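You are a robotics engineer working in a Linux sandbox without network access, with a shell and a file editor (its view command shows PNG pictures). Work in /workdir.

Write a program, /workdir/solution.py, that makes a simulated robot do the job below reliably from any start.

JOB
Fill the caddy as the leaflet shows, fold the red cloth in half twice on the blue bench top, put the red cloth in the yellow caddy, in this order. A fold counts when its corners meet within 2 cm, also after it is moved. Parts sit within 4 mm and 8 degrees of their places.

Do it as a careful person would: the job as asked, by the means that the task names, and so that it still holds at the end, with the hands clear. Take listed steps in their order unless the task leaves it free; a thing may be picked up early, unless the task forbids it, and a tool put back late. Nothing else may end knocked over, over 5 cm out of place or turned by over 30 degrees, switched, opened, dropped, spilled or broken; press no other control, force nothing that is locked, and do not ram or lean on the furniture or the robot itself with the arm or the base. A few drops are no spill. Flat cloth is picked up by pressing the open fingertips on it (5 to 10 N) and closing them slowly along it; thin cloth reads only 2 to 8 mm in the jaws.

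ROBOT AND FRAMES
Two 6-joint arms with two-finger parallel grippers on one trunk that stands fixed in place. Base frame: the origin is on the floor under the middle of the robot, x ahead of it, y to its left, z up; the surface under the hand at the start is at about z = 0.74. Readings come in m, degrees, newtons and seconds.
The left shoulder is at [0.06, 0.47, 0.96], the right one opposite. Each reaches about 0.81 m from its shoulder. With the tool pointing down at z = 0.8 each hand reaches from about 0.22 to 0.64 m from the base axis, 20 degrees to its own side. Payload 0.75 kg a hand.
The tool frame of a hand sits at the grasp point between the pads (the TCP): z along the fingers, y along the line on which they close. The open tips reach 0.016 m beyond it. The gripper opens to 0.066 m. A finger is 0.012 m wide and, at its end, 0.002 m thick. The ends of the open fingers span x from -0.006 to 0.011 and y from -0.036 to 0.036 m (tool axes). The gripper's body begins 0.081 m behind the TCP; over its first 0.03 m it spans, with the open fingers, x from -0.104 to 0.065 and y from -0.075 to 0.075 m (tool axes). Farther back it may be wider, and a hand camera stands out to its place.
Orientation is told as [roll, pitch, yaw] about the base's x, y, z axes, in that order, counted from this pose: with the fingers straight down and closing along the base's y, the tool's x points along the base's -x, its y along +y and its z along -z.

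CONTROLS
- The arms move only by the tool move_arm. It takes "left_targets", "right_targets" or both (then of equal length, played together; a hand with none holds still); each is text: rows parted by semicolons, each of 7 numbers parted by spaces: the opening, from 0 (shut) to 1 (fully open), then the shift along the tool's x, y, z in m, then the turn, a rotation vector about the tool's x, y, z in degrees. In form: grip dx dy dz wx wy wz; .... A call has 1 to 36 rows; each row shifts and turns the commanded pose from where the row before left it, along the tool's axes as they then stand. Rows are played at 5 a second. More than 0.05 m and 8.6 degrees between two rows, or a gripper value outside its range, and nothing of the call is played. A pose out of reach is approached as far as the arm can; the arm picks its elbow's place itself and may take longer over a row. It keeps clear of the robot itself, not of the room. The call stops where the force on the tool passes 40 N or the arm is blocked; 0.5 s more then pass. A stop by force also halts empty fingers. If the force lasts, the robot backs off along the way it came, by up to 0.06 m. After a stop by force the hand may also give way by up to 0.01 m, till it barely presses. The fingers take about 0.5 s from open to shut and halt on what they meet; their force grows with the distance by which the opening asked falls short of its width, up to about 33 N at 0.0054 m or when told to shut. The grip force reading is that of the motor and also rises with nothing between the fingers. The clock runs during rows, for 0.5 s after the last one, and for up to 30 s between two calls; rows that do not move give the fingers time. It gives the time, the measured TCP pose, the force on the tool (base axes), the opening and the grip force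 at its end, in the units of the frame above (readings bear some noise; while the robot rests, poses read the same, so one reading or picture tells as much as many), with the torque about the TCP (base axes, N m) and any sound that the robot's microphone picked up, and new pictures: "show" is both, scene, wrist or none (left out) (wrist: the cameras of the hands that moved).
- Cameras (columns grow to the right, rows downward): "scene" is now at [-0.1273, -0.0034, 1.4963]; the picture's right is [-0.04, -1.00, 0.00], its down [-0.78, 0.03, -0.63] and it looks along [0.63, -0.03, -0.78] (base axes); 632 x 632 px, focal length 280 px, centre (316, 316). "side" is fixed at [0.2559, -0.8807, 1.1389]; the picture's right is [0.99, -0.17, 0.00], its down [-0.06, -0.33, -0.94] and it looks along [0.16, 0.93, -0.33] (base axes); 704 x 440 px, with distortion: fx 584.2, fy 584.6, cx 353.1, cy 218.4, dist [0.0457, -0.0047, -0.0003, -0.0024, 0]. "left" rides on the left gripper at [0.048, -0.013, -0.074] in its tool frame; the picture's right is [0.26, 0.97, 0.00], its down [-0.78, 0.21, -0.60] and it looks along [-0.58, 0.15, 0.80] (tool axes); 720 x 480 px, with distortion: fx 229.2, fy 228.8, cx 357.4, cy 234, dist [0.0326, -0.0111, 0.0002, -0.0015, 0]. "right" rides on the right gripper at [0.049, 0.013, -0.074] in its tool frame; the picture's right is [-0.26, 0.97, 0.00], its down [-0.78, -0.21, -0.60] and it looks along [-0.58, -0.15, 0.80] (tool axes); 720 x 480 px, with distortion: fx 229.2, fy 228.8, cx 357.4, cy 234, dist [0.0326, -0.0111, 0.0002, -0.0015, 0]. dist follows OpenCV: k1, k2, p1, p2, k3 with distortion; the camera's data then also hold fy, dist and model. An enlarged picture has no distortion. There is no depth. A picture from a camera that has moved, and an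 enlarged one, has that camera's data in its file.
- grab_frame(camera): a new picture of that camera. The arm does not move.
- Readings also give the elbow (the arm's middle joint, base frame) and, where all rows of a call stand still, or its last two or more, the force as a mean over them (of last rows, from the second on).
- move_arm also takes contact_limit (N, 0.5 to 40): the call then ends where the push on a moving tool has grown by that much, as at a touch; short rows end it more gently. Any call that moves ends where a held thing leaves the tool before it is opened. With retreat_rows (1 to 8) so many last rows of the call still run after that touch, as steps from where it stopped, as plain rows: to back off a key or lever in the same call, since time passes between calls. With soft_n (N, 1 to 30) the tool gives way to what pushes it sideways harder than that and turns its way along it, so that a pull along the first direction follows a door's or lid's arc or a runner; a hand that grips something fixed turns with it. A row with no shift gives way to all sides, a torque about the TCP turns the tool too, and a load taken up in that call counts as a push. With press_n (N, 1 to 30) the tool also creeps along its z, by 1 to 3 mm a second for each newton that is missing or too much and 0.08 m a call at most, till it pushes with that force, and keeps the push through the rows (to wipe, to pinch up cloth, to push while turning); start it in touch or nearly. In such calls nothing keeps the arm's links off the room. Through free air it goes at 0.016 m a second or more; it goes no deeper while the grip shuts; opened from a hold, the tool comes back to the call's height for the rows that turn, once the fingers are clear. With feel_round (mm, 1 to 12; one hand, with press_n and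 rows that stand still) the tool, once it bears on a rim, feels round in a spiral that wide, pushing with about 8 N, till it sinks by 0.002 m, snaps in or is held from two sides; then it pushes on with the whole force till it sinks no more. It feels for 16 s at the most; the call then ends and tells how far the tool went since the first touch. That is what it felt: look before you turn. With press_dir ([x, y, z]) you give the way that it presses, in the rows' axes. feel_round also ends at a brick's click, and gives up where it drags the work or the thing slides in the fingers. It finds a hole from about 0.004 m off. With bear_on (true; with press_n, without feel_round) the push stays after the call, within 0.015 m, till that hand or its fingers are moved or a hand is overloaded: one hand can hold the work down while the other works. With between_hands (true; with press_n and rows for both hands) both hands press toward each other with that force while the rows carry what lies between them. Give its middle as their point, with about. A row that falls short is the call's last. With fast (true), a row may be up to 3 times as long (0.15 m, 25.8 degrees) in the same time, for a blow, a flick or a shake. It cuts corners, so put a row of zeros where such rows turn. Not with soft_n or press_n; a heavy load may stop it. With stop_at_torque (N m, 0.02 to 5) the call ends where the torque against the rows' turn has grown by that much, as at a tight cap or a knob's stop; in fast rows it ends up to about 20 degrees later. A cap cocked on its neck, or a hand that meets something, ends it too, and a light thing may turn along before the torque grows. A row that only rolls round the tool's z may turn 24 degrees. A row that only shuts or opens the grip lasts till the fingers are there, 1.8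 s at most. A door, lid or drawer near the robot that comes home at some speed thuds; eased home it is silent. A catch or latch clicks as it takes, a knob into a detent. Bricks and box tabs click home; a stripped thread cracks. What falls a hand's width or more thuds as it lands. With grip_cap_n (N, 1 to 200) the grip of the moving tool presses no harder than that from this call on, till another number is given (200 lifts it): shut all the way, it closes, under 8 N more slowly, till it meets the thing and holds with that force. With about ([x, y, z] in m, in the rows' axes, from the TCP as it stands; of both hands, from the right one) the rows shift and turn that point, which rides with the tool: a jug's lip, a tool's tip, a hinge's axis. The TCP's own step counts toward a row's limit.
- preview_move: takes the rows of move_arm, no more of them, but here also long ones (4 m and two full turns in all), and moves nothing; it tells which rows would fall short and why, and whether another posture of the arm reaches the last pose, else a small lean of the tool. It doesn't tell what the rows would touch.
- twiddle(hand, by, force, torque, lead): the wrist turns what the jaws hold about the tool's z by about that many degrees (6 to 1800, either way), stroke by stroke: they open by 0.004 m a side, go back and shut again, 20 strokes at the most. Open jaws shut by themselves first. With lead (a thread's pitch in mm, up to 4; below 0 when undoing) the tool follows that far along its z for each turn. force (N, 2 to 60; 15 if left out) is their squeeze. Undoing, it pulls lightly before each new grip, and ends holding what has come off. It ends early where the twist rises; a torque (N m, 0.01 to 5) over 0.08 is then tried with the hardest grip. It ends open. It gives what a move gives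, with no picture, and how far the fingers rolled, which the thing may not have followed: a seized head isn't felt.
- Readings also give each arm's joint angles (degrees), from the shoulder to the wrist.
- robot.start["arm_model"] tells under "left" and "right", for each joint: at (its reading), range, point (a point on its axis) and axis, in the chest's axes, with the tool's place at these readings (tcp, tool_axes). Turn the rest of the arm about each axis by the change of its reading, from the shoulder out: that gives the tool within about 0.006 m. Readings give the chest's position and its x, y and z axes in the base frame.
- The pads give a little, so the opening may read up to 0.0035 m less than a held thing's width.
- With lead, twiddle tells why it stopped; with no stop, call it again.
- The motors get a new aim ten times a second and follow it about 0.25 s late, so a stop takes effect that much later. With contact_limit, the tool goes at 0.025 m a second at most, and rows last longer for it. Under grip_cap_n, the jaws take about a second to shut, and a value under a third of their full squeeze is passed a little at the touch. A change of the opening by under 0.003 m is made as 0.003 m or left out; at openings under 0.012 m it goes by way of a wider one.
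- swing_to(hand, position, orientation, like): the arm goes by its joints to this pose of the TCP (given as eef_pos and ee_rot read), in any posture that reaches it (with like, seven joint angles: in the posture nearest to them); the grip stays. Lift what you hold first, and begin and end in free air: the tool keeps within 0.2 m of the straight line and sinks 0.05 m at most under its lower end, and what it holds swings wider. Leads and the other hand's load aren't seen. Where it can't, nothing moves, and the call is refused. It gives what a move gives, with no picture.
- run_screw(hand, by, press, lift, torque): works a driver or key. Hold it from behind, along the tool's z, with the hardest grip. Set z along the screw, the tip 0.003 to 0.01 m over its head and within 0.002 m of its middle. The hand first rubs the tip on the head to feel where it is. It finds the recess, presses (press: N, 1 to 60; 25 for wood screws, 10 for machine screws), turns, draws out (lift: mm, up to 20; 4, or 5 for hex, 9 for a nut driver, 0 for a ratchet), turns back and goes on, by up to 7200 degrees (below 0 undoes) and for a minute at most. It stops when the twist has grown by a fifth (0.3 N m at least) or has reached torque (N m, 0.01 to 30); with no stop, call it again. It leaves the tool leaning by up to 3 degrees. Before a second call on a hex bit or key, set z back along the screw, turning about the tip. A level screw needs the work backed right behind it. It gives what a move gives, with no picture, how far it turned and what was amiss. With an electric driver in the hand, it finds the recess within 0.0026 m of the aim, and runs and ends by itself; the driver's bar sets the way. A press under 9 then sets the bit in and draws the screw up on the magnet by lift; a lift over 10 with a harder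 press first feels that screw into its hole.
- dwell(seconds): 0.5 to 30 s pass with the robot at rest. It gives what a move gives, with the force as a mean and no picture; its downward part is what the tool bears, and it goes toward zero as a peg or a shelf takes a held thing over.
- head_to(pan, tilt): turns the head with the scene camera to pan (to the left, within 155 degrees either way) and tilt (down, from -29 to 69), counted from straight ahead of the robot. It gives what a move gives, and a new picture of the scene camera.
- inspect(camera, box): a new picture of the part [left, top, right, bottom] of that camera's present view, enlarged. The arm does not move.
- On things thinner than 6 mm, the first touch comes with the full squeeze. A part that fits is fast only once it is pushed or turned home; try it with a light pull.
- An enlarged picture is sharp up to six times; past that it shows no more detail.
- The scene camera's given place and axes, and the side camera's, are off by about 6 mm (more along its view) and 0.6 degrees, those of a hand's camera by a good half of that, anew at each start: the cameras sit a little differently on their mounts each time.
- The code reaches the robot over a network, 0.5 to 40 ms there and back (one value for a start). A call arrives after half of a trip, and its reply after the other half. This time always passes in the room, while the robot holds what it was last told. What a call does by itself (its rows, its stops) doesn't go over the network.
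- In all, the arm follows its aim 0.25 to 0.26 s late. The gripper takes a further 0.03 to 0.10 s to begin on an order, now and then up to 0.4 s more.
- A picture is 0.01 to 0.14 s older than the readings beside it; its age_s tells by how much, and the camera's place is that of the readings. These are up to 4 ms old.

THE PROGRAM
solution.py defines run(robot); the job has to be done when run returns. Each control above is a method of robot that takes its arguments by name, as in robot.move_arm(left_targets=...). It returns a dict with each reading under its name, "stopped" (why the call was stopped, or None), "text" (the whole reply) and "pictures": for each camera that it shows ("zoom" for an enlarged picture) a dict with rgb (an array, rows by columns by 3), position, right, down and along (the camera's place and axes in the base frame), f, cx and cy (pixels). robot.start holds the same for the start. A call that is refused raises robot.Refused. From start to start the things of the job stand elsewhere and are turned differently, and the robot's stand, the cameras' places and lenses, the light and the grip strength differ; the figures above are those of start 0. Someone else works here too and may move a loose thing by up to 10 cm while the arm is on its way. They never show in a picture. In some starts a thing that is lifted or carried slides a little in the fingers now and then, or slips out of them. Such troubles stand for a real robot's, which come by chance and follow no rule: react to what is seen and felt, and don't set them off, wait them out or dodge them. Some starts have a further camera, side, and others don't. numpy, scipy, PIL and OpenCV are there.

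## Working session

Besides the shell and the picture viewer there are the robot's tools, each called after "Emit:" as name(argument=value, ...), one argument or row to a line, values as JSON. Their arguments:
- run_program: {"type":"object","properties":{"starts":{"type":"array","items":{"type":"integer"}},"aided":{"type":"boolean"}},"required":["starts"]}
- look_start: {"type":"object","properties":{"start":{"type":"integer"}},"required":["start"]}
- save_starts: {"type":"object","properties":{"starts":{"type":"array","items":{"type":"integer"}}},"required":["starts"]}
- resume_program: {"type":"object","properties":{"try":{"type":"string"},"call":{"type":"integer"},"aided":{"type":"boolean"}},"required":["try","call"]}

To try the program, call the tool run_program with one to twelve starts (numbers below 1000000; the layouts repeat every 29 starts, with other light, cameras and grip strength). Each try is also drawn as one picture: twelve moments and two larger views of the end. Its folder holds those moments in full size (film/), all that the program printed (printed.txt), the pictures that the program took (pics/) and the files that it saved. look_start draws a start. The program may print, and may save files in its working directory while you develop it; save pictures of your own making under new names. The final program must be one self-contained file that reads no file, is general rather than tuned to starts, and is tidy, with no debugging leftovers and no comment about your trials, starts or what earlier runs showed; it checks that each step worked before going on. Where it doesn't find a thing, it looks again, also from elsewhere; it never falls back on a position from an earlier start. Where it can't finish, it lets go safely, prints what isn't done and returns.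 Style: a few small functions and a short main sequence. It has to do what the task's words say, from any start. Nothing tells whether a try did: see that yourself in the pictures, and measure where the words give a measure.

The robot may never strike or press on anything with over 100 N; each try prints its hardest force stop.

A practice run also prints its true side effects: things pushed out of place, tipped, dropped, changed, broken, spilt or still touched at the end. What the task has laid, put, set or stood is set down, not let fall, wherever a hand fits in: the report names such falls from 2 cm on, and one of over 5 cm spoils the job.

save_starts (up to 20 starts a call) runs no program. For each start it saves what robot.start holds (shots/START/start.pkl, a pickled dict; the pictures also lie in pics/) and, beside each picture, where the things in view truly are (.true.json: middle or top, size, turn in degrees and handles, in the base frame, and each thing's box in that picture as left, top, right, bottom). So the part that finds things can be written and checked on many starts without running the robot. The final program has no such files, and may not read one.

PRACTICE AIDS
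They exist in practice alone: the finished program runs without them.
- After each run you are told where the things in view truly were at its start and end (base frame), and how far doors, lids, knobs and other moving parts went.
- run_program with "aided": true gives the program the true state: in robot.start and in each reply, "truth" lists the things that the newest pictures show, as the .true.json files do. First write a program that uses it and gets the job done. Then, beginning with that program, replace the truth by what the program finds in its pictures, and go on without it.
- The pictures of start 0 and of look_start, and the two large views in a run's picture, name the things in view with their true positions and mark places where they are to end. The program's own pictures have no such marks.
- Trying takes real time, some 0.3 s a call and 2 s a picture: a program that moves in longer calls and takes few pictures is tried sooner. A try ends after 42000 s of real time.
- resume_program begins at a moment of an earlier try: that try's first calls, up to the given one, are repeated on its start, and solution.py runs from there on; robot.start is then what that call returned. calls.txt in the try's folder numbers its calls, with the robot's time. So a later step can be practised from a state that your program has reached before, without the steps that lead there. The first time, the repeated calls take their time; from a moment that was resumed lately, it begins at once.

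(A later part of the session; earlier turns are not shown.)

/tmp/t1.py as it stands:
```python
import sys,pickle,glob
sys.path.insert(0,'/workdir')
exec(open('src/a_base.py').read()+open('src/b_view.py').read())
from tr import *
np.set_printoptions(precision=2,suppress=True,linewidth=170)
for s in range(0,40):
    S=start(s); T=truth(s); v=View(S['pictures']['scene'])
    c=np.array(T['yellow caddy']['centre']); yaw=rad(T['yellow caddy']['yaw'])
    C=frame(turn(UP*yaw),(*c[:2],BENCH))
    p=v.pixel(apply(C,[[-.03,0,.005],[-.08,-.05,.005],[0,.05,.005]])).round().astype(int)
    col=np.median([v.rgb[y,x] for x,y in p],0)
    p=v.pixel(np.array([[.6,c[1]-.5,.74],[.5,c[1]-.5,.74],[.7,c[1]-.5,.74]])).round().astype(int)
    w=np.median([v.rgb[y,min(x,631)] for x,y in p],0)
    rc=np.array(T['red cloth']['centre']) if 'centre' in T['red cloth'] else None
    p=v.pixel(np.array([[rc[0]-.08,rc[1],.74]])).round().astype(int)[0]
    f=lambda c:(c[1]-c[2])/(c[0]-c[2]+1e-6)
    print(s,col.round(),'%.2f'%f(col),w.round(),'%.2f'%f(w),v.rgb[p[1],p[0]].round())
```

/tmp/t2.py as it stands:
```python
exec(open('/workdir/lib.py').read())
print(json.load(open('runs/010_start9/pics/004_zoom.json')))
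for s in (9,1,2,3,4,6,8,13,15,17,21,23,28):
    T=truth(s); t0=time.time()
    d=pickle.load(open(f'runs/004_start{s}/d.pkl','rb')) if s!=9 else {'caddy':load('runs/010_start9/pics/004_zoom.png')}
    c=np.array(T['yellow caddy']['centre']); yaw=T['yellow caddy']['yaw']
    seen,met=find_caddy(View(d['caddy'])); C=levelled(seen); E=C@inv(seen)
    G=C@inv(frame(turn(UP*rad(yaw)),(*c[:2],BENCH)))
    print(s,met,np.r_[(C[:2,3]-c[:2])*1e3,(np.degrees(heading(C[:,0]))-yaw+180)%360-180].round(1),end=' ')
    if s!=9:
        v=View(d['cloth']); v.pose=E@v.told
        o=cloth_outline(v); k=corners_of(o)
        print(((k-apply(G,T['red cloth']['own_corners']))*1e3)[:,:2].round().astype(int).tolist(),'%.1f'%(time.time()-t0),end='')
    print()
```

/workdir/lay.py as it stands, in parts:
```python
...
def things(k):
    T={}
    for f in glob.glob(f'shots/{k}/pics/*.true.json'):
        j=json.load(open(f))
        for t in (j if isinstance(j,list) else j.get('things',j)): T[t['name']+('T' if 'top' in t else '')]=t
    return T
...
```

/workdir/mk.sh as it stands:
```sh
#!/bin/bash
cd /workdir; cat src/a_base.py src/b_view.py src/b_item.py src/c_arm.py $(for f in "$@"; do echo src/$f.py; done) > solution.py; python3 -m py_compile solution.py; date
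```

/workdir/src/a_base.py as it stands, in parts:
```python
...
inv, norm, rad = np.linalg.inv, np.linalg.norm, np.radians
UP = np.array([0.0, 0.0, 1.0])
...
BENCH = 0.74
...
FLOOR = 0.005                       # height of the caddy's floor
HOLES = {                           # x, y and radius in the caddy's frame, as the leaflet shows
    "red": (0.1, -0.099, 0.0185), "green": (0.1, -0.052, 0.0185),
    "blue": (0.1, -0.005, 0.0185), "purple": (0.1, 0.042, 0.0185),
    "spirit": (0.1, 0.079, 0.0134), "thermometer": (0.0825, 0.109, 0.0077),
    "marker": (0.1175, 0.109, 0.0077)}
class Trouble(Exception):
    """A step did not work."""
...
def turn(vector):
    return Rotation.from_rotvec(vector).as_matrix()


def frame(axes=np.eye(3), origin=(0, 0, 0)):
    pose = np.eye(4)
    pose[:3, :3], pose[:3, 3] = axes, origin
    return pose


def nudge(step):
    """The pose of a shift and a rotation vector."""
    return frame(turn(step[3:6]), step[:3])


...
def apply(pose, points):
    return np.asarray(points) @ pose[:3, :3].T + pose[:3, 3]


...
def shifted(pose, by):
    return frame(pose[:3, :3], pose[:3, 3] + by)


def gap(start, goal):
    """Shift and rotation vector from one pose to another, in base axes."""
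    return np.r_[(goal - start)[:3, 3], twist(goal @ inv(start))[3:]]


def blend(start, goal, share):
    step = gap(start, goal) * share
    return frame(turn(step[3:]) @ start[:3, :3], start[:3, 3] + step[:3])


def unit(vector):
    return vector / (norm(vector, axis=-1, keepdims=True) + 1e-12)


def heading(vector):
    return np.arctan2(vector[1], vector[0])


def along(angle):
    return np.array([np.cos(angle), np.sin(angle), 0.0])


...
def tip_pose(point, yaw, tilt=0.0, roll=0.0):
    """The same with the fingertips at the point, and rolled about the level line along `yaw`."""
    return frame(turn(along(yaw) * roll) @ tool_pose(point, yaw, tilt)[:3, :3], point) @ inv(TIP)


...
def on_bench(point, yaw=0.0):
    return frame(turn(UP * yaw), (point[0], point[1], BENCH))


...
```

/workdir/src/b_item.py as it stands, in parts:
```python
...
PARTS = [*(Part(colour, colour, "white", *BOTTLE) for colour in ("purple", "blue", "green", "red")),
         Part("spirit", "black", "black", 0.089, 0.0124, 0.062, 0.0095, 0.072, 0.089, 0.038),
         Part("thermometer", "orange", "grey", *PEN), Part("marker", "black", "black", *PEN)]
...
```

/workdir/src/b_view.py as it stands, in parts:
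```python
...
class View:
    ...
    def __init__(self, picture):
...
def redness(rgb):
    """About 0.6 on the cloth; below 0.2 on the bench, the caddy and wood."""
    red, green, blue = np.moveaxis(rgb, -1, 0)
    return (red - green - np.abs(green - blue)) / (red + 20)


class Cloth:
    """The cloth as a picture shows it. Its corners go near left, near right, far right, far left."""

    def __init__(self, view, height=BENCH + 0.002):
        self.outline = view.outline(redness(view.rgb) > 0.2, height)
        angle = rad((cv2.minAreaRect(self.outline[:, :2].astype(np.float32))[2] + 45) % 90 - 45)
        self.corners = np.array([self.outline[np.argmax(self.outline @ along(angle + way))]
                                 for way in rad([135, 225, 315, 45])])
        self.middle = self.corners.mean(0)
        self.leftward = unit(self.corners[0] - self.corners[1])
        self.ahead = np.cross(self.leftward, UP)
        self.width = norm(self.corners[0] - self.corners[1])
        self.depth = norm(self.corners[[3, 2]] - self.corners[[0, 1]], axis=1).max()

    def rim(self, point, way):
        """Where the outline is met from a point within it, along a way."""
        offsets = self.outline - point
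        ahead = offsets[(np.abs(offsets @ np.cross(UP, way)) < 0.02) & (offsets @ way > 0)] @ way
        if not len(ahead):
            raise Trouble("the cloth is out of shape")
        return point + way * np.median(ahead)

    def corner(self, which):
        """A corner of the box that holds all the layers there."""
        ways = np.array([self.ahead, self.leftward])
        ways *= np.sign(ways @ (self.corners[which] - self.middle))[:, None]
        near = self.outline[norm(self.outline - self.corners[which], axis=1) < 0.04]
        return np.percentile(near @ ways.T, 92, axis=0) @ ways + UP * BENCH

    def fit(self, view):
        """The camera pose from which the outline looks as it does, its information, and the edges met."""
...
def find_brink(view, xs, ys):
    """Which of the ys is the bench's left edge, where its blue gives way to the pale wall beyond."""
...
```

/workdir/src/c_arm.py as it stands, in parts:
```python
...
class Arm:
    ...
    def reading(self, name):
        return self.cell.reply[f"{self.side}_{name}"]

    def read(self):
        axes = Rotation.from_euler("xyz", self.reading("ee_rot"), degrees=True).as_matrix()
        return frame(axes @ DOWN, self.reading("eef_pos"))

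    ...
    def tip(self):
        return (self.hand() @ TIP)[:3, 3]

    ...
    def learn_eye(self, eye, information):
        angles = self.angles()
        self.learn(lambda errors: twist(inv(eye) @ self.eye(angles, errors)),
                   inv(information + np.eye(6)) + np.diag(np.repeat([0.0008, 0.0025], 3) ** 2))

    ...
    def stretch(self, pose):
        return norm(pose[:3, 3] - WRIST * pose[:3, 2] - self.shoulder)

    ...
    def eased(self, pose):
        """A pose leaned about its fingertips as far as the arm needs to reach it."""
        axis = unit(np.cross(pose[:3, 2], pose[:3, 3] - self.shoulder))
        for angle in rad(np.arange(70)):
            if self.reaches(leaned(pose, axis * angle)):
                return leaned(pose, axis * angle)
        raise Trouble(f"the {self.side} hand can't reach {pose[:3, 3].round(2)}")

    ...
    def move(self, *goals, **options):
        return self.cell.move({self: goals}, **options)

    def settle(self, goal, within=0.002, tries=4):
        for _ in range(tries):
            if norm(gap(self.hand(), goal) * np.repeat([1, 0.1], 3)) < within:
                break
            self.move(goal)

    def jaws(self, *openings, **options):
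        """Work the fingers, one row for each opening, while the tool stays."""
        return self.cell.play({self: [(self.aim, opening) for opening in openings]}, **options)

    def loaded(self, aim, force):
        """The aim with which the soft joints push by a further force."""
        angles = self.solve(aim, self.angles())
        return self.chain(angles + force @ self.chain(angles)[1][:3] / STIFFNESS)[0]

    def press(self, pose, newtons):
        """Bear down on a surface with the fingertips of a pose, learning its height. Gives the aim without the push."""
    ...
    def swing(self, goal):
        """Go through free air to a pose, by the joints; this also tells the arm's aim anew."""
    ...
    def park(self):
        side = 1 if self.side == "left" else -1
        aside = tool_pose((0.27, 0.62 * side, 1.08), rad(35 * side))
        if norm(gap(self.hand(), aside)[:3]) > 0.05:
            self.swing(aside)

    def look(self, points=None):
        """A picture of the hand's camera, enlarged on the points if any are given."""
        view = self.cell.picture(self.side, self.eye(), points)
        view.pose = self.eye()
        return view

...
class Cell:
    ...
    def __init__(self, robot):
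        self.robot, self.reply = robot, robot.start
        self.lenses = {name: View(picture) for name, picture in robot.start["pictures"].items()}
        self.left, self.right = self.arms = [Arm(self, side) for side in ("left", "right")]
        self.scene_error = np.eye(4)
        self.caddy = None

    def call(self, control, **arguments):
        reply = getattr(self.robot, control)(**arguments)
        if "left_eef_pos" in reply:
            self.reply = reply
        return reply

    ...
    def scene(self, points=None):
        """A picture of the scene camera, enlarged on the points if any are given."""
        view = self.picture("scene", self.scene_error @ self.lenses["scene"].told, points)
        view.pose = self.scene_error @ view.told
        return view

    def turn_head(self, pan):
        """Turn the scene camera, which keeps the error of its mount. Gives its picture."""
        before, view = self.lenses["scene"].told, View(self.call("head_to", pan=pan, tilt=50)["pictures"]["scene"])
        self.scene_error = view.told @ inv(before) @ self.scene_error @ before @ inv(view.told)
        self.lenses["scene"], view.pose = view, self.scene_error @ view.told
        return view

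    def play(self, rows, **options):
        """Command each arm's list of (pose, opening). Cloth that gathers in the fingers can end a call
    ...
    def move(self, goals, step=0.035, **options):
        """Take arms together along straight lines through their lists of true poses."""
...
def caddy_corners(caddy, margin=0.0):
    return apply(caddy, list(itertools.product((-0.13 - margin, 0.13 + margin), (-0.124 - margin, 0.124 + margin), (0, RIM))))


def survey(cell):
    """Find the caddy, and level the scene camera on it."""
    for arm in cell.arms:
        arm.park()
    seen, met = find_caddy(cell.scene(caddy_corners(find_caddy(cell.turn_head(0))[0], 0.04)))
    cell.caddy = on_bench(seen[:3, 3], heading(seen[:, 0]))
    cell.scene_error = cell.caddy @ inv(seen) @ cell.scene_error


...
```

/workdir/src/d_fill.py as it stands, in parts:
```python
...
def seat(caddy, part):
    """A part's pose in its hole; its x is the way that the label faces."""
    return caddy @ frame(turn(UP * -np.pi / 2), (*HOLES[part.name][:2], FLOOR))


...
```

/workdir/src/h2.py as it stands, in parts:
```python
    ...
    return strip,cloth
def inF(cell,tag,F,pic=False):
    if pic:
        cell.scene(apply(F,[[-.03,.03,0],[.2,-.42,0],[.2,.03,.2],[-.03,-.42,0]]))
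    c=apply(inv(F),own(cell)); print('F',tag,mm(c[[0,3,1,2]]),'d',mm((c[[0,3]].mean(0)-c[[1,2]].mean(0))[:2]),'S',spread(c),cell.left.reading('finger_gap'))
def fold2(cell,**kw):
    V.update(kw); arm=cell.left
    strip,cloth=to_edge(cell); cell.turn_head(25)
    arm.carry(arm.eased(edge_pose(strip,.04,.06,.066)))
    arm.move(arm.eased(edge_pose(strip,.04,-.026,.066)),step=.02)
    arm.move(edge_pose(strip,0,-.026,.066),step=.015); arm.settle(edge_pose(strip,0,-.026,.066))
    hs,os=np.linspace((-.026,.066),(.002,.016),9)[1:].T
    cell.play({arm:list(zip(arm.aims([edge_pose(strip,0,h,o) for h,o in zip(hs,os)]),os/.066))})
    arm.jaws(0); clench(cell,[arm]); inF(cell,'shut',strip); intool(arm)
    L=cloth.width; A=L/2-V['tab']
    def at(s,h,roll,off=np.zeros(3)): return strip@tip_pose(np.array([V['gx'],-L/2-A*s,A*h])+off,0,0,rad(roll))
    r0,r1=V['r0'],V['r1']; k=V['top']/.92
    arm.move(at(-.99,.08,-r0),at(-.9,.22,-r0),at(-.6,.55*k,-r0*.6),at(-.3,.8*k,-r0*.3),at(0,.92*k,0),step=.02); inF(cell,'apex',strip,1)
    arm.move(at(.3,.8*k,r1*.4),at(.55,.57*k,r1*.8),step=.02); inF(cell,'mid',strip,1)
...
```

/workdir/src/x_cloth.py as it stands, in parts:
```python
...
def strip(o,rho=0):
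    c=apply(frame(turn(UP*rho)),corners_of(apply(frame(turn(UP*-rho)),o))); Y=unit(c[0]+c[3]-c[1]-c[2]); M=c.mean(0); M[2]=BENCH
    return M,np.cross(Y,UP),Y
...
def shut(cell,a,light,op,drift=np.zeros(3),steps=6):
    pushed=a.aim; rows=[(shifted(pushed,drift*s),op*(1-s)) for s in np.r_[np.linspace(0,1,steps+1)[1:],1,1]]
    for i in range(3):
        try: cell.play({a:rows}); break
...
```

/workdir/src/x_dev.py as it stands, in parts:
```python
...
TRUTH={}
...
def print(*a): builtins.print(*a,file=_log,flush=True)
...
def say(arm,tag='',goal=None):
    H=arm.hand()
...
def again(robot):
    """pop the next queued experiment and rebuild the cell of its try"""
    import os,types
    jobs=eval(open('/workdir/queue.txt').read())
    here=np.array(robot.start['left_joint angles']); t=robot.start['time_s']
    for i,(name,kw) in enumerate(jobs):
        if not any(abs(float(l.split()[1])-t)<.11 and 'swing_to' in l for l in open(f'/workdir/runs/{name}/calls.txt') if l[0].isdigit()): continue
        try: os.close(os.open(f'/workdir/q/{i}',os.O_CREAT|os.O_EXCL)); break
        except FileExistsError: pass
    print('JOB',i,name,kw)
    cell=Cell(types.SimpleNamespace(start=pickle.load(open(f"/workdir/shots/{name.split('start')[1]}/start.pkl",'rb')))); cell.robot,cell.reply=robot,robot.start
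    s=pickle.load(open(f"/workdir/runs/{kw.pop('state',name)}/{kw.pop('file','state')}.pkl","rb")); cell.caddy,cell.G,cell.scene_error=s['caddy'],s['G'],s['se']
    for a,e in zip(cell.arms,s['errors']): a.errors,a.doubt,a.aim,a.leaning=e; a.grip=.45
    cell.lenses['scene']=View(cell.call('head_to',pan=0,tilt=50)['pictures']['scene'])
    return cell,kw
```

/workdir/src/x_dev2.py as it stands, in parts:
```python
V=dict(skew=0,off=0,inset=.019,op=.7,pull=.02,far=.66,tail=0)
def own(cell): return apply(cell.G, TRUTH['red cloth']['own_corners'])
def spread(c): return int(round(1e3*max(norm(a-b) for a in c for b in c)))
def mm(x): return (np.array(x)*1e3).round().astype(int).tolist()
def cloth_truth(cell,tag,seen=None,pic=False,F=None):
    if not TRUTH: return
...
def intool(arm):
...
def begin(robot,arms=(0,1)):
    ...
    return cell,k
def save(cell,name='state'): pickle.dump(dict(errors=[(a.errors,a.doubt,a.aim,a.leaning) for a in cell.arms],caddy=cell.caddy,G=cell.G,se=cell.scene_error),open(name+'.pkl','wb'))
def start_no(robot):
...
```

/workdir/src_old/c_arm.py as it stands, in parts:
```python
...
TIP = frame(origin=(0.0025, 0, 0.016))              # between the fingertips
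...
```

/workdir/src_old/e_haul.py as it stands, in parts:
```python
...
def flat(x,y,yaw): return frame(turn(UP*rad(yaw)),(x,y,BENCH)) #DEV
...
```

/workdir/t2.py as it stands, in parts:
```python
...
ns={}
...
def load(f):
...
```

View /workdir/v/a.png

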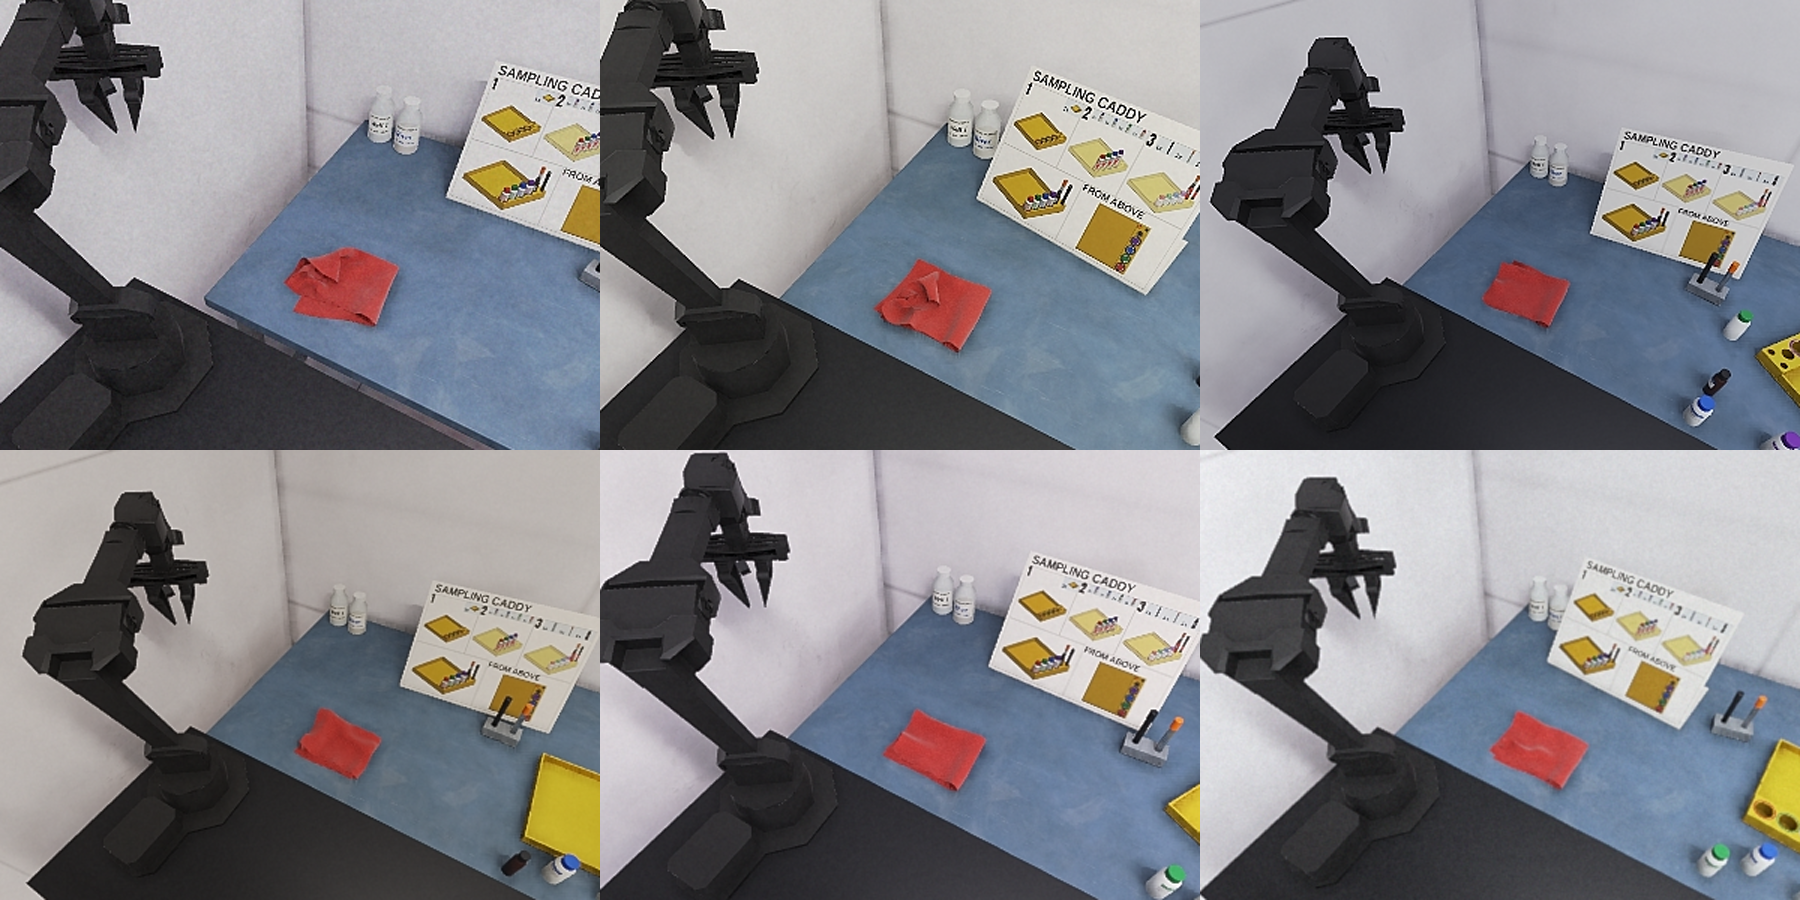

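```bash
cd /workdir; cat > t22.py <<'EOF'
from t2 import *
from lay import things
for k in (6,12,21,15,14,16,22,19,23,28):
    fs=[g for g in sorted(glob.glob(f'runs/069_start{k}/pics/*_scene.png')) if abs(json.load(open(g[:-3]+'json'))['along'][1])>.2]
    if not fs: continue
    v=load(fs[0]); true=things(k)['blue bench topT']['top'][1]+.615
    try: b=find_brink(v,np.arange(.27,.6,.005),np.arange(.4,1.1,.002))
    except Trouble as e: b=e
    print(k,true,b, [l[:110].strip() for l in open(f'runs/069_start{k}/log.txt') if 'brink' in l or 'Trouble:' in l][-2:])
EOF
python3 t22.py; grep -B12 'Trouble:' runs/069_start15/log.txt | cut -c1-200 | tail -14
```

```text
6 0.52 0.5420000000000001 ['File "solution.py", line 322, in find_brink', "<run_path>.Trouble: the bench's edge isn't in view"]
12 0.52 0.5420000000000001 ['brink 0.5339 0.5349 0.5226']
21 0.57 0.5780000000000002 ['File "solution.py", line 322, in find_brink', "<run_path>.Trouble: the bench's edge isn't in view"]
15 0.62 0.6320000000000002 ['File "solution.py", line 322, in find_brink', "<run_path>.Trouble: the bench's edge isn't in view"]
14 0.62 0.6280000000000002 ["<run_path>.Trouble: the cloth isn't where it was"]
16 0.62 0.6220000000000002 ['File "solution.py", line 322, in find_brink', "<run_path>.Trouble: the bench's edge isn't in view"]
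22 0.62 0.6340000000000002 ['File "solution.py", line 322, in find_brink', "<run_path>.Trouble: the bench's edge isn't in view"]
19 0.62 0.6140000000000002 ['File "solution.py", line 322, in find_brink', "<run_path>.Trouble: the bench's edge isn't in view"]
23 0.62 0.6420000000000002 ['brink 0.6437 0.6427 0.6323']
28 0.62 0.6080000000000002 ['File "solution.py", line 322, in find_brink', "<run_path>.Trouble: the bench's edge isn't in view"]
^^^
  File "solution.py", line 1555, in run
    lay_in(cell)
    ~~~~~~^^^^^^
  File "solution.py", line 1431, in lay_in
    arm, (packet, cloth) = cell.left, slide_out(cell)
                                      ~~~~~~~~~^^^^^^
  File "solution.py", line 1404, in slide_out
    packet[1, 3] = OVERHANG + find_brink(arm.look(), arm.tip()[0] + np.arange(-0.15, 0.15, 0.003), brink + np.arange(-0.03, 0.03, 0.001))
                              ~~~~~~~~~~^^^^^^^^^^^^^^^^^^^^^^^^^^^^^^^^^^^^^^^^^^^^^^^^^^^^^^^^^^^^^^^^^^^^^^^^^^^^^^^^^^^^^^^^^^^^^^^^^
  File "solution.py", line 322, in find_brink
    raise Trouble("the bench's edge isn't in view")
<run_path>.Trouble: the bench's edge isn't in view
```

```bash
cd /workdir; cat > t23.py <<'EOF'
from t2 import *
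from lay import things
print(things(22)['blue bench topT'])
for f,cs in (('runs/080_start22',[[0.285, 0.618],[0.292, 0.604]]),('runs/081_start22',[[0.29, 0.648],[0.296, 0.633]])):
    g=sorted(glob.glob(f+'/pics/*scene.png'))[-1]; v=load(g); c=Cloth(v)
    print(g,c.corners[:,:2].round(3).tolist(),cs,find_brink(v,np.arange(.45,.6,.005),np.arange(.4,1.1,.001)))
for k in range(29):
    f=glob.glob(f'shots/{k}/pics/*scene.png')[0]; v=load(f); T=things(k); c=Cloth(v); tc=np.array(T['red cloth']['own_corners'])
    try: b=find_brink(v,np.arange(.27,.45,.005),np.arange(tc[0,1]+.05,1.1,.001))
    except Trouble: continue
    print(k,round(b-T['blue bench topT']['top'][1]-.615,3),round(c.corners[0,1]-tc[0,1],3),end=' | ')
EOF
python3 t23.py
```

```text
{'name': 'blue bench top', 'top': [0.56, 0.005, 0.74], 'size': [1.23, 0.7], 'yaw': -90.0}
runs/080_start22/pics/086_scene.png [[0.304, 0.616], [0.342, 0.234], [0.487, 0.247], [0.45, 0.61]] [[0.285, 0.618], [0.292, 0.604]] 0.6280000000000002
runs/081_start22/pics/088_scene.png [[0.307, 0.648], [0.33, 0.262], [0.473, 0.264], [0.445, 0.641]] [[0.29, 0.648], [0.296, 0.633]] 0.6270000000000002
0 0.005 -0.001 | 1 -0.012 -0.019 | 2 -0.017 -0.018 | 3 -0.013 -0.019 | 4 0.044 0.019 | 5 0.009 -0.007 | 6 0.016 0.003 | 7 -0.002 -0.008 | 8 0.008 -0.002 | 9 0.021 0.003 | 10 0.0 -0.007 | 11 -0.027 -0.027 | 12 0.012 0.004 | 13 0.008 -0.001 | 14 -0.003 -0.013 | 15 0.013 -0.002 | 18 0.019 0.005 | 19 -0.005 -0.013 | 20 0.003 -0.005 | 22 0.006 -0.003 | 24 -0.011 -0.019 | 25 -0.01 -0.012 | 26 0.004 -0.005 | 27 0.007 -0.002 | 
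```

```bash
cd /workdir; cat > t24.py <<'EOF'
from t2 import *
from lay import things
S=np.array([.06,-.47,.96])
for k in range(29):
    T=things(k); c=np.array(T['red cloth']['own_corners']); cd=T['yellow caddy']; C=on_bench(cd['centre'],rad(cd['yaw']))
    lw=unit(c[0]-c[1]); p=(c[1]+c[2])/2+lw*.019
    t=next((t for t in range(6,61,2) if norm(tip_pose(p,heading(lw),rad(t))[:3,3]-.2*tip_pose(p,heading(lw),rad(t))[:3,2]-S)<.572),99)
    P=tip_pose(p,heading(lw),rad(min(t,45))); best=9
    for n,(x,y,r) in HOLES.items():
        h=.13 if r<.01 else .094
        for z in np.linspace(.03,h,8):
            q=apply(inv(P),apply(C,[x,y,z])); d=np.maximum(np.abs(q-[-.01,0,-.18])-[.094,.075,.11],0); best=min(best,norm(d)-r)
    print(k,'tilt',t,'clear',round(best*1e3),'near',c[[0,1],0],'yaw',round(np.degrees(heading(lw))-90),'ry',round(p[1],2))
EOF
python3 t24.py
```

```text
0 tilt 34 clear 165 near [0.206 0.256] yaw 8 ry 0.09
1 tilt 48 clear 12 near [0.214 0.277] yaw 9 ry 0.1
2 tilt 24 clear 98 near [0.241 0.25 ] yaw 1 ry 0.07
3 tilt 22 clear 72 near [0.221 0.241] yaw 3 ry 0.07
4 tilt 99 clear 20 near [0.226 0.275] yaw 7 ry 0.26
5 tilt 28 clear 48 near [0.262 0.234] yaw -4 ry 0.1
6 tilt 6 clear 116 near [0.285 0.318] yaw 5 ry -0.15
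7 tilt 6 clear 228 near [0.226 0.234] yaw 1 ry -0.11
8 tilt 99 clear 80 near [0.291 0.32 ] yaw 4 ry 0.13
9 tilt 6 clear 80 near [0.246 0.266] yaw 3 ry -0.07
10 tilt 18 clear 186 near [0.246 0.266] yaw 3 ry 0.03
11 tilt 14 clear 101 near [0.218 0.242] yaw 4 ry 0.04
12 tilt 6 clear 107 near [0.259 0.263] yaw 1 ry -0.1
13 tilt 99 clear 92 near [0.285 0.302] yaw 3 ry 0.11
14 tilt 6 clear 262 near [0.242 0.225] yaw -3 ry -0.02
15 tilt 10 clear 121 near [0.226 0.277] yaw 8 ry -0.0
16 tilt 6 clear 216 near [0.239 0.221] yaw -3 ry -0.05
17 tilt 30 clear 158 near [0.245 0.277] yaw 5 ry 0.06
18 tilt 30 clear 46 near [0.26  0.247] yaw -2 ry 0.1
19 tilt 6 clear 45 near [0.254 0.274] yaw 3 ry -0.08
20 tilt 6 clear 45 near [0.242 0.245] yaw 0 ry 0.0
21 tilt 6 clear 93 near [0.209 0.237] yaw 4 ry -0.09
22 tilt 6 clear 44 near [0.209 0.261] yaw 8 ry -0.05
23 tilt 6 clear 119 near [0.227 0.236] yaw 1 ry -0.04
24 tilt 18 clear 11 near [0.214 0.25 ] yaw 5 ry 0.05
25 tilt 20 clear 196 near [0.24  0.259] yaw 3 ry 0.05
26 tilt 34 clear 64 near [0.259 0.261] yaw 0 ry 0.1
27 tilt 24 clear 22 near [0.25  0.268] yaw 3 ry 0.06
28 tilt 8 clear 116 near [0.247 0.284] yaw 6 ry -0.02
```

```bash
cd /workdir; cat t1.py; cat k1.py | head -30
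```

```text
from lay import things
TT=[things(k) for k in range(29)]
exec(open('/workdir/k1.py').read())
import time
for k,T in enumerate(TT):
    c=T['yellow caddy']; home=on_bench(c['centre'],rad(c['yaw'])); b=T['blue bench topT']; s=T.get('pen stand',dict(centre=[.58,b['top'][1]-.09],yaw=90,size=[.09,.044]))
    cl=apply(on_bench(s['centre'],rad(s['yaw'])),list(itertools.product(np.arange(-.5,.51,.01/s['size'][0])*s['size'][0],np.arange(-.5,.51,.01/s['size'][1])*s['size'][1],[0])))
    g=np.array(list(itertools.product(np.arange(0.18, 0.76, 0.01), np.arange(-0.8, 0.3, 0.01), [BENCH]))); cl=np.r_[cl,g[(g[:,0]<b['top'][0]-.35)|(g[:,1]<b['top'][1]-.615)]]
    out=[]; t=time.time()
    for a,z in ((home,BERTH),(BERTH,home)):
        o=[]
        for i in range(6):
            if norm(gap(a,z)/np.repeat([0.02, rad(10)], 3))<1: break
            cost,grip,route=min((plan_haul(R,r,cl) for r in routes(a,z)),key=lambda p:p[0]); a=route[-1]
            bad=[p for h in route@grip for p in [post(R,h)] if isinstance(p[0],str) or p[0][4]<17]
            sw=(np.abs(apply_each(inv(route), cl[None])[0, ..., :2]) < 0.13).all(-1).any(0).sum()
            o.append(f"{cost:.1f}/{len(route)}"+(f' BAD{bad[0]}' if bad else '')+(f' sw{sw}' if sw else ''))
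        out.append(o)
    print(k,c['yaw'],out,round(time.time()-t,1))
import pickle,types,os
os.chdir('/tmp')
exec(''.join(open(f'/workdir/src/{n}.py').read() for n in 'a_base b_view b_item c_arm d_fill e_haul'.split()))
np.set_printoptions(precision=3,suppress=True,linewidth=170)
cell=Cell(types.SimpleNamespace(start=pickle.load(open('/workdir/shots/23/start.pkl','rb'))))
L,R=cell.arms
def post(a,P):
    try: return np.degrees(a.posture(P)).round().astype(int).tolist(),round(a.stretch(P),2)
    except Trouble as t: return str(t)[:22],round(a.stretch(P),2)
```

```bash
cd /workdir; cp src/f_fold.py src_old/f_fold_069.py; cp src/b_view.py src_old/b_view_069.py; python3 - <<'EOF'
import re
s=open('src/b_view.py').read()
s=s.replace('''    def __init__(self, view, height=BENCH + 0.002):
        self.outline = view.outline(redness(view.rgb) > 0.2, height)
''','''    def __init__(self, view):
        self.view, self.outline = view, view.outline(redness(view.rgb) > 0.2, BENCH + 0.002)
''')
s=s.replace('''    def corner(self, which):
        """A corner of the box that holds all the layers there."""
        ways = np.array([self.ahead, self.leftward])
        ways *= np.sign(ways @ (self.corners[which] - self.middle))[:, None]
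        near = self.outline[norm(self.outline - self.corners[which], axis=1) < 0.04]
        return''','''    def corner(self, which, later=None):
        """A corner of the box that holds all the layers there, in this picture or a later one."""
        ways, outline = np.array([self.ahead, self.leftward]), (Cloth(later) if later else self).outline
        ways *= np.sign(ways @ (self.corners[which] - self.middle))[:, None]
        corner = outline[np.argmax(outline @ ways.sum(0))]
        near = outline[norm(outline - corner, axis=1) < 0.04]
        return''')
open('src/b_view.py','w').write(s)

s=open('src/c_arm.py').read()
s=s.replace('''    def turn_head(self, pan):''','''    def clear(self):
        """Take the empty hands out of the scene camera's view."""
        for arm in self.arms:
            if arm.grip > 0:
                arm.park()

    def turn_head(self, pan):''')
s=s.replace('''    for arm in cell.arms:
        arm.park()
    seen, met''','''    cell.clear()
    seen, met''')
open('src/c_arm.py','w').write(s)
s=open('src/d_fill.py').read()
s=s.replace('''    for arm in cell.arms:
        arm.park()
    view, corners''','''    cell.clear()
    view, corners''')
open('src/d_fill.py','w').write(s)
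EOF
cat > src/f_fold.py <<'EOF'
# ---------------------------------------------------------------- handling the cloth

EX, EY = np.eye(3)[:2]
CREASE = 0.023                      # how much cloth stands above the fingertips in a pinch
OVERHANG = 0.045                    # how far the cloth is slid over the bench's edge


def box_round(points, margin):
    return list(itertools.product(*zip(points.min(0) - margin, points.max(0) + margin)))


def see_cloth(cell):
    """The cloth in an enlarged scene picture, with the arms aside."""
    cell.clear()
    view = cell.scene(box_round(Cloth(cell.turn_head(20)).outline, 0.04))
    cloth_truth(cell,'see',Cloth(view)) #DEV
    return Cloth(view)


def hover(arm, pose, cloth):
    """Go over a pose on the cloth, and measure the hand's place on the cloth's outline."""
    arm.swing(arm.eased(shifted(pose, UP * 0.13)))
    arm.jaws(1)
    eye, information, met = cloth.fit(arm.look())
    print('sight',arm.side,met.sum(),len(met),(gap(arm.eye(),eye)*U).round(1)) #DEV
    if met.sum() < 25 or norm(gap(arm.eye(), eye)[:3]) > 0.025:
        raise Trouble("the cloth isn't where it was")
    arm.doubt[[12, 13], [12, 13]] += 0.003 ** 2
    arm.learn_eye(eye, information)


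def rise(arm):
    """Take the push off the bench and go up."""
    arm.cell.play({arm: [(shifted(arm.aim, UP * lift), arm.grip) for lift in (0.02, 0.04)]})
    arm.move(arm.eased(shifted(arm.hand(), UP * 0.1)))


def slide(arm, cloth, start, *goals):
    """Press the open fingertips on the cloth and slide it along the bench."""
    hover(arm, start, cloth)
    arm.press(start, 4)
    arm.move(*goals, step=0.015, press_n=7)
    say(arm,'slid',goals[-1]) #DEV
    rise(arm)


def clench(cell, arms):
    """Shut the fingers on cloth; where they halt with a weak grip, shut them anew."""
    cell.play({arm: [(arm.aim, 0)] for arm in arms})
    for slack in (0.03, 0.05, 0.015, 0.08):
        weak = [arm for arm in arms if arm.reading("gripper_force") < 14]
        if weak:
            print('FIRM',[(a.reading('finger_gap'),a.reading('gripper_force')) for a in weak]) #DEV
            cell.play({arm: [(arm.aim, arm.reading("finger_gap") / 0.066 + slack), (arm.aim, 0)] for arm in weak})


def slip_out(arm, way):
    """Let go of cloth that lies on the lower finger: that one stays, then slides out along a way."""
    across = arm.hand()[:3, 1] * np.sign(arm.hand()[2, 1])
    arm.cell.play({arm: [(shifted(arm.aim, across * 0.033 * x), x) for x in (0.2, 0.3, 0.4)]})
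    hand = arm.hand()
    arm.move(*(arm.eased(shifted(hand, way * out + UP * up)) for out, up in ((0.035, 0.004), (0.055, 0.03), (0.06, 0.12))),
             step=0.015)


# ---------------------------------------------------------------- the first fold

def pinch_pose(arm, point, yaw):
    """The pose for a pinch that leans no more than the arm needs."""
    poses = (tip_pose(point, yaw, tilt) for tilt in rad(np.arange(V['tilt'] if arm.side=='right' else 6, V['most'], 2)))
    return next((pose for pose in poses if arm.stretch(pose) < 0.572), None)


def fold_place(cell, cloth):
    """Where the middle of the cloth is to lie: both hands reach it, and the right one stays clear of the caddy."""
    tall = max(seat(cell.caddy, part)[1, 3] for part in PARTS)
    right = max(0.0, caddy_corners(cell.caddy)[:, 1].max() + 0.04, tall + 0.13)
    return np.array([np.clip(cloth.middle[0] - 0.02, 0.375, 0.41), right + cloth.width / 2, BENCH + 0.001])


def draw_near(cell, cloth):
    """Slide the flat cloth by its right edge to where the right hand reaches it."""
    start = cloth.rim(cloth.middle, -cloth.leftward) + cloth.leftward * 0.03 - UP * 0.001
    goal = fold_place(cell, cloth) - EY * (cloth.width / 2 - 0.03)
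    slide(cell.left, cloth, tip_pose(start, heading(-cloth.leftward)), tip_pose(goal, -np.pi / 2))


def middle_poses(cell, cloth):
    """For each hand, its pose for a pinch at its end of the cloth's middle line; None if out of reach."""
    poses = {}
    for arm, near, far, side in ((cell.left, 0, 3, 1), (cell.right, 1, 2, -1)):
        outward = cloth.leftward * side
        point = cloth.corners[far] + unit(cloth.corners[near] - cloth.corners[far]) * (cloth.depth / 2 + V['off'])
        point = cloth.rim(point - outward * 0.03, outward) - outward * 0.019 - UP * 0.001
        poses[arm] = pinch_pose(arm, point, heading(-outward))
    return poses


def nip(cell, poses):
    """Press the open fingertips on the cloth and close them slowly along it."""
    light = {}
    for arm, pose in poses.items():
        arm.jaws(0.7)
        light[arm] = arm.press(pose, 8)
    A=ab(cell,poses) #DEV
    cell.play({arm: [(shifted(arm.aim, -UP * 0.0002 * (i % 2)), x) for i, x in enumerate(np.linspace(0.635, 0.18, 8))]
               for arm in poses})
    cell.play({arm: [(light[arm], 0.18), (shifted(light[arm], UP * 0.0005), 0.18)] for arm in poses})
    clench(cell, poses)
    pinch_note(cell,poses,A) #DEV


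def smooth(cell):
    """Undo the pinch: the fingers open along the cloth, pressing it flat."""
    cell.play({arm: [(shifted(arm.loaded(arm.aim, -UP * 6), UP * 0.0002 * (i % 2)), x)
                     for i, x in enumerate(np.linspace(0, 0.85, 12))] for arm in cell.arms})
    for arm in cell.arms:
        rise(arm)


def pinch_middle(cell):
    """Pinch the cloth up at both ends of its middle line. Gives the cloth as it lay, and the poses of the hands."""
    for attempt in range(8):
        cloth = see_cloth(cell)
        poses = middle_poses(cell, cloth)
        if any(pose is None for pose in poses.values()):
            draw_near(cell, cloth)
            continue
        for arm, pose in poses.items():
            hover(arm, pose, cloth)
        cell.cloth=cloth #DEV
        nip(cell, poses)
        if min(arm.reading("finger_gap") for arm in poses) >= 0.0023 and attempt>=V['skip']:
            return cloth, poses
        smooth(cell)
    raise Trouble("the fingers don't get hold of the cloth's middle")


def first_fold(cell):
    """Lift the cloth by its middle line, so that it hangs in two halves, and lay it down away from the robot."""
    cloth, poses = pinch_middle(cell)
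    left, right = ((pose @ TIP)[:3, 3] for pose in poses.values())
    start = frame(turn(UP * heading(np.cross(left - right, UP))), (left + right) / 2)
    half = cloth.depth / 2
    hang, goal = half - CREASE, frame(origin=fold_place(cell, cloth) + EX * (half / 2 - CREASE))
    drag = hang + 0.03

    def go(*stops):
        cell.move({arm: [arm.eased(line @ nudge([x, 0, z, 0, rad(roll), 0]) @ inv(start) @ poses[arm])
                         for line, x, z, roll in stops] for arm in poses}, step=0.02)

    top = shifted(goal, -EX * drag)
    go((start, 0, 0.02, 0), (start, 0, half / 2, 0), (blend(start, top, 0.1), 0, half, 0),
       *((blend(start, top, share), 0, half + 0.02, 0) for share in (0.25, 0.5, 0.75, 1)))
    cloth_truth(cell,'up',pic=True) #DEV
    go(*((goal, -drag * (1 - share), height, 15 * share) for share, height in
         ((0, hang + 0.005), (0.25, hang - 0.02), (0.45, hang * 0.68), (0.65, hang * 0.44), (0.85, hang * 0.2), (1, 0.008))))
    cell.play({arm: [(arm.aim, 0.25), (arm.aim, 0.45)] for arm in poses})
    go((goal, 0.04, 0.012, 15), (goal, 0.045, 0.04, 15), (goal, 0.04, 0.13, 15))


# ---------------------------------------------------------------- gripping the cloth at the bench's edge

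def near_side(cloth):
    """A frame at the cloth's near left corner, with its y along the near side."""
    return on_bench(cloth.corner(0), heading(np.cross(cloth.corner(0) - cloth.corner(1), UP)))


def turn_cloth(cell):
    """Turn the twice folded cloth on the spot, so that its near right corner becomes the near left one."""
    cloth = see_cloth(cell)
    middle = cloth.middle + UP * 0.003
    slide(cell.left, cloth, tip_pose(middle, heading(cloth.ahead)), tip_pose((0.4, *middle[1:]), -np.pi / 2))


def slide_out(cell, x):
    """Slide the folded cloth till its left side hangs over the bench's left edge, with its near side at x."""
    for _ in range(4):
        cloth = see_cloth(cell)
        corner = cloth.corner(0)
        view = cloth.view if corner[1] > cell.brink - 0.02 else cell.scene()
        xs = np.r_[np.arange(-0.04, -0.01, 0.002), cloth.depth + np.arange(0.015, 0.04, 0.002)] + corner[0]
        cell.brink = find_brink(view, xs, np.arange(corner[1] - 0.09, 1.1, 0.001))
        goal = on_bench((x, cell.brink + OVERHANG))
        print('edge',round(cell.brink,3),(gap(goal,near_side(cloth))*U).round(1)[[0,1,5]]) #DEV
        if np.all(np.abs(gap(goal, near_side(cloth))[[0, 1, 5]]) < (0.02, 0.006, rad(4))):
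            return cloth
        touch = tip_pose((cloth.depth / 2, -OVERHANG - 0.025, 0.003), -np.pi / 2)
        slide(cell.left, cloth, near_side(cloth) @ touch, shifted(goal, EY * 0.002) @ touch)
    raise Trouble("the cloth doesn't slide to the bench's edge")


def take_by_faces(arm, cloth, shut, outward):
    """Grip all the overhanging layers from above and below. The lower finger comes in from `outward`,
    and rises to the fingertips of the pose `shut` as the jaws close."""
    def opened(back, height, opening):
        return shifted(shut, outward * back + UP * height + shut[:3, 1] * np.sign(shut[2, 1]) * opening / 2)

    hover(arm, opened(1, -0.026, 0.066), cloth)
    arm.move(arm.eased(opened(1, -0.026, 0.066)), step=0.02)
    arm.move(opened(0, -0.026, 0.066), step=0.015)
    arm.settle(opened(0, -0.026, 0.066))
    say(arm,'under',opened(0, -0.026, 0.066)) #DEV
    heights, openings = np.linspace((-0.026, 0.066), (0.002, 0.016), 9)[1:].T
    aims = arm.aims([opened(0, height, opening) for height, opening in zip(heights, openings)])
    arm.cell.play({arm: list(zip(aims, openings / 0.066))})
    arm.jaws(0)
    clench(arm.cell, [arm])
    say(arm,'shut',opened(0,.002,.016)); cloth_truth(arm.cell,'shut',pic=True,F=near_side(cloth)); intool(arm) #DEV


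# ---------------------------------------------------------------- the second fold

def second_fold(cell):
    """Take the left end of the once folded cloth by its faces and lay it over on the right end."""
    arm, cloth = cell.left, slide_out(cell, 0.31)
    strip, tab = near_side(cloth), V['tab']
    half = norm(cloth.corner(0) - cloth.corner(1)) / 2
    arm_length = half - tab

    def over(across, height, roll, drift=np.zeros(3)):
        point = (V['gx'], -half - across * arm_length, height * arm_length)
        return arm.eased(shifted(strip @ tip_pose(point, 0, 0, rad(roll)), drift))

    hover(arm, over(1, 0, 45), cloth)
    landing = arm.errors
    take_by_faces(arm, cloth, over(-1, 0, -40), strip[:3, 1] * 0.04)
    if arm.reading("finger_gap") < 0.0018:
        raise Trouble("the fingers haven't got both layers of the cloth")
    arm.move(over(-0.99, 0.08, -40), over(-0.9, 0.22, -40), over(-0.6, 0.55, -24), over(-0.3, 0.8, -12), over(0, 0.92, 0), step=0.02)
    print('switch',(gap(arm.hand(),arm.hand(None,landing))*U).round(1)); inF(cell,'apex',strip,1) #DEV
    arm.errors = landing
    arm.move(over(0.3, 0.8, 18), over(0.55, 0.57, 36), over(0.75, 0.38, 45), step=0.02)
    drift = cloth.corner(1, cell.scene(box_round(cloth.corners[1:2], 0.05))) - cloth.corner(1)
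    print('drift',mm(drift),round(half*2,3)); inF(cell,'mid',strip) #DEV
    drift = drift + strip[:3, :3] @ [V['ex'], V['ey'], 0]
    arm.move(over(0.96, 0.16, 45, drift), over(1, 0.09, 45, drift), step=0.015)
    arm.settle(over(1, 0.09, 45, drift), 0.002, 2)
    say(arm,'laid',over(1,.09,45,drift)); inF(cell,'laid',strip,1); intool(arm) #DEV
    slip_out(arm, -strip[:3, 1])
    arm.park(); inF(cell,'fold2',strip,1) #DEV


# ---------------------------------------------------------------- putting the cloth in the caddy

def lay_in(cell):
    """Lift the folded cloth by its open corner, let it hang, and lay it out in the caddy's bay."""
    arm, cloth = cell.left, slide_out(cell, 0.345)
    packet, size = near_side(cloth), np.array([cloth.depth, -cloth.width, 0])
    take_by_faces(arm, cloth, packet @ tip_pose((0.03, -0.028, 0), rad(45), 0, -rad(45)), packet[:3, :3] @ along(rad(160)) * 0.055)
    if arm.reading("finger_gap") < 0.003:
        raise Trouble("the fingers haven't got all the layers of the cloth")
    held = inv(packet) @ arm.hand() @ TIP
    way, length = unit((size - held[:3, 3]) * [1, 1, 0]), norm((size - held[:3, 3])[:2]) - 0.008

    def over(corner, onward, height, lean):
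        axes = turn(np.cross(way, UP) * rad(lean)) @ held[:3, :3]
        return arm.eased(corner @ frame(axes, held[:3, 3] * [1, 1, 0] + (way * onward + UP * height) * length) @ inv(TIP))

    arm.move(*(over(packet, *stop) for stop in ((0, 0.05, 0), (0.085, 0.25, 0), (0.25, 0.55, -5), (0.47, 0.8, -10),
                                                 (0.68, 0.97, -15), (0.76, 1.2, -17))), step=0.02)
    cloth_truth(cell,'hang',pic=True); intool(arm) #DEV
    survey(cell)
    place = cell.caddy @ frame(turn(UP * np.pi / 2), (-0.028, 0, FLOOR)) @ frame(origin=-size / 2)
    if V.get('bench'): place=on_bench((.4,.16))@frame(origin=-size/2) #DEV
    arm.move(shifted(over(packet, 0.76, 1.55, -17), -EY * 0.1), over(place, 0.3, 1.55, -17), over(place, 0.8, 1.45, -17),
             over(place, 0.82, 1.1, -17))
    cloth_truth(cell,'over',pic=True,F=place) #DEV
    arm.move(*(over(place, onward, height, -17) for onward, height in
               ((0.8, 0.98), (0.72, 0.9), (0.55, 0.72), (0.33, 0.5), (0.13, 0.27), (0, 0.07))), step=0.015)
    say(arm,'laid',over(place,0,.07,-17)); cloth_truth(cell,'laid',pic=True,F=place) #DEV
    slip_out(arm, -place[:3, :3] @ way)
    arm.park(); cloth_truth(cell,'in',pic=True,F=place) #DEV


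EOF
python3 - <<'EOF'
s=open('/workdir/src/x_dev2.py').read()
s=s.replace("V=dict(skew=0,off=0,inset=.019,op=.7,pull=.02,far=.66,tail=0)","V=dict(off=.0035,tilt=6,most=41,skip=0,tab=.03,gx=.06,ex=-.004,ey=0)")
s+='''def inF(cell,tag,F,pic=False):
    if not TRUTH: return
    if pic: cell.scene(apply(F,[[-.03,.03,0],[.2,-.42,0],[.2,.03,.2],[-.03,-.42,0]]))
    c=apply(inv(F),own(cell)); print('F',tag,mm(c[[0,3,1,2]]),'d',mm((c[[0,3]].mean(0)-c[[1,2]].mean(0))[:2]),'S',spread(c),cell.left.reading('finger_gap'))
def ab(cell,poses):
    if not TRUTH: return
    cell.view=cell.scene(box_round(cell.cloth.outline,.04)); c=own(cell); out=[]
    for arm,n,f in ((cell.left,0,3),(cell.right,1,2)):
        u=unit(c[f]-c[n]); t=arm.tip(); out.append(np.array([(t-c[n])@u,(c[f]-t)@u]))
    return np.array(out)
def pack(v): return dict(rgb=cv2.imencode('.png',v.rgb.astype(np.uint8))[1],pose=v.pose,focal=v.focal,centre=v.centre,dist=v.dist)
def pinch_note(cell,poses,A):
    if not TRUTH: return
    C=ab(cell,poses)
    print('Q',*[f"| t{np.degrees(np.arccos(-poses[a][2,2])):.0f} {mm(A[i,0]-A[i,1])} {mm(A[i]-C[i])} ={mm(C[i,0]-C[i,1])} g{a.reading('finger_gap')*1e4:.0f}" for i,a in enumerate(poses)])
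    pickle.dump(dict(before=pack(cell.cloth.view),after=pack(cell.view),tips=[a.tip() for a in poses],own=own(cell),A=A,C=C,gaps=[a.reading('finger_gap') for a in poses]),open('pinch.pkl','ab'))
'''
open('/workdir/src/x_dev2.py','w').write(s)
s=open('/workdir/src/c_arm.py').read()
s=s.replace("        self.caddy = None\n","        self.caddy, self.brink = None, np.inf   # the caddy's pose, and the y of the bench's left edge\n")
open('/workdir/src/c_arm.py','w').write(s)
s=open('/workdir/src/x_dev.py').read()
s=s.replace("""cell.call('head_to',pan=0,tilt=50)""","""cell.call('head_to',pan=s.get('pan',0),tilt=50)""")
open('/workdir/src/x_dev.py','w').write(s)
s=open('/workdir/src/x_dev2.py').read()
s=s.replace("se=cell.scene_error)","se=cell.scene_error,pan=round(cell.reply['head pan, tilt'][0]/10)*10)")
open('/workdir/src/x_dev2.py','w').write(s)
EOF
cat > src/g2.py <<'EOF'
@guarded
def run(robot):
    cell,k=begin(robot); V['bench']=1
    V.update({6:dict(skip=1),12:dict(tilt=30,skip=1),21:dict(tilt=30,skip=1),16:dict(tilt=22,skip=1),19:dict(skip=1),22:dict(skip=1),23:dict(tilt=22,skip=1),28:dict(),14:dict(),15:dict()}.get(k,{})); print(k,V)
    if k in (28,14,15):
        c=see_cloth(cell); p=c.rim(c.middle,c.leftward)-c.leftward*.03-UP*.001
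        slide(cell.left,c,tip_pose(p,heading(-c.leftward)),tip_pose(p+[.03,.16,0],heading(-c.leftward)+.1))
        draw_near(cell,see_cloth(cell))
    first_fold(cell); see_cloth(cell); save(cell)
    second_fold(cell); see_cloth(cell); save(cell,'state2')
    turn_cloth(cell); lay_in(cell)
EOF
./mk.sh d_fill e_haul f_fold x_dev x_dev2 g2; python3 -c "
import pickle;s=pickle.load(open('/workdir/shots/6/start.pkl','rb'));print(s.keys())"
```

```text
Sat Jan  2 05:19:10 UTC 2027
dict_keys(['stopped', 'text', 'time_s', 'left_eef_pos', 'left_ee_rot', 'left_force', 'left_torque', 'left_finger_gap', 'left_gripper_force', 'left_joint angles', 'left_elbow', 'right_eef_pos', 'right_ee_rot', 'right_force', 'right_torque', 'right_finger_gap', 'right_gripper_force', 'right_joint angles', 'right_elbow', 'chest position', 'chest axes', 'head pan, tilt', 'pictures', 'arm_model'])
```

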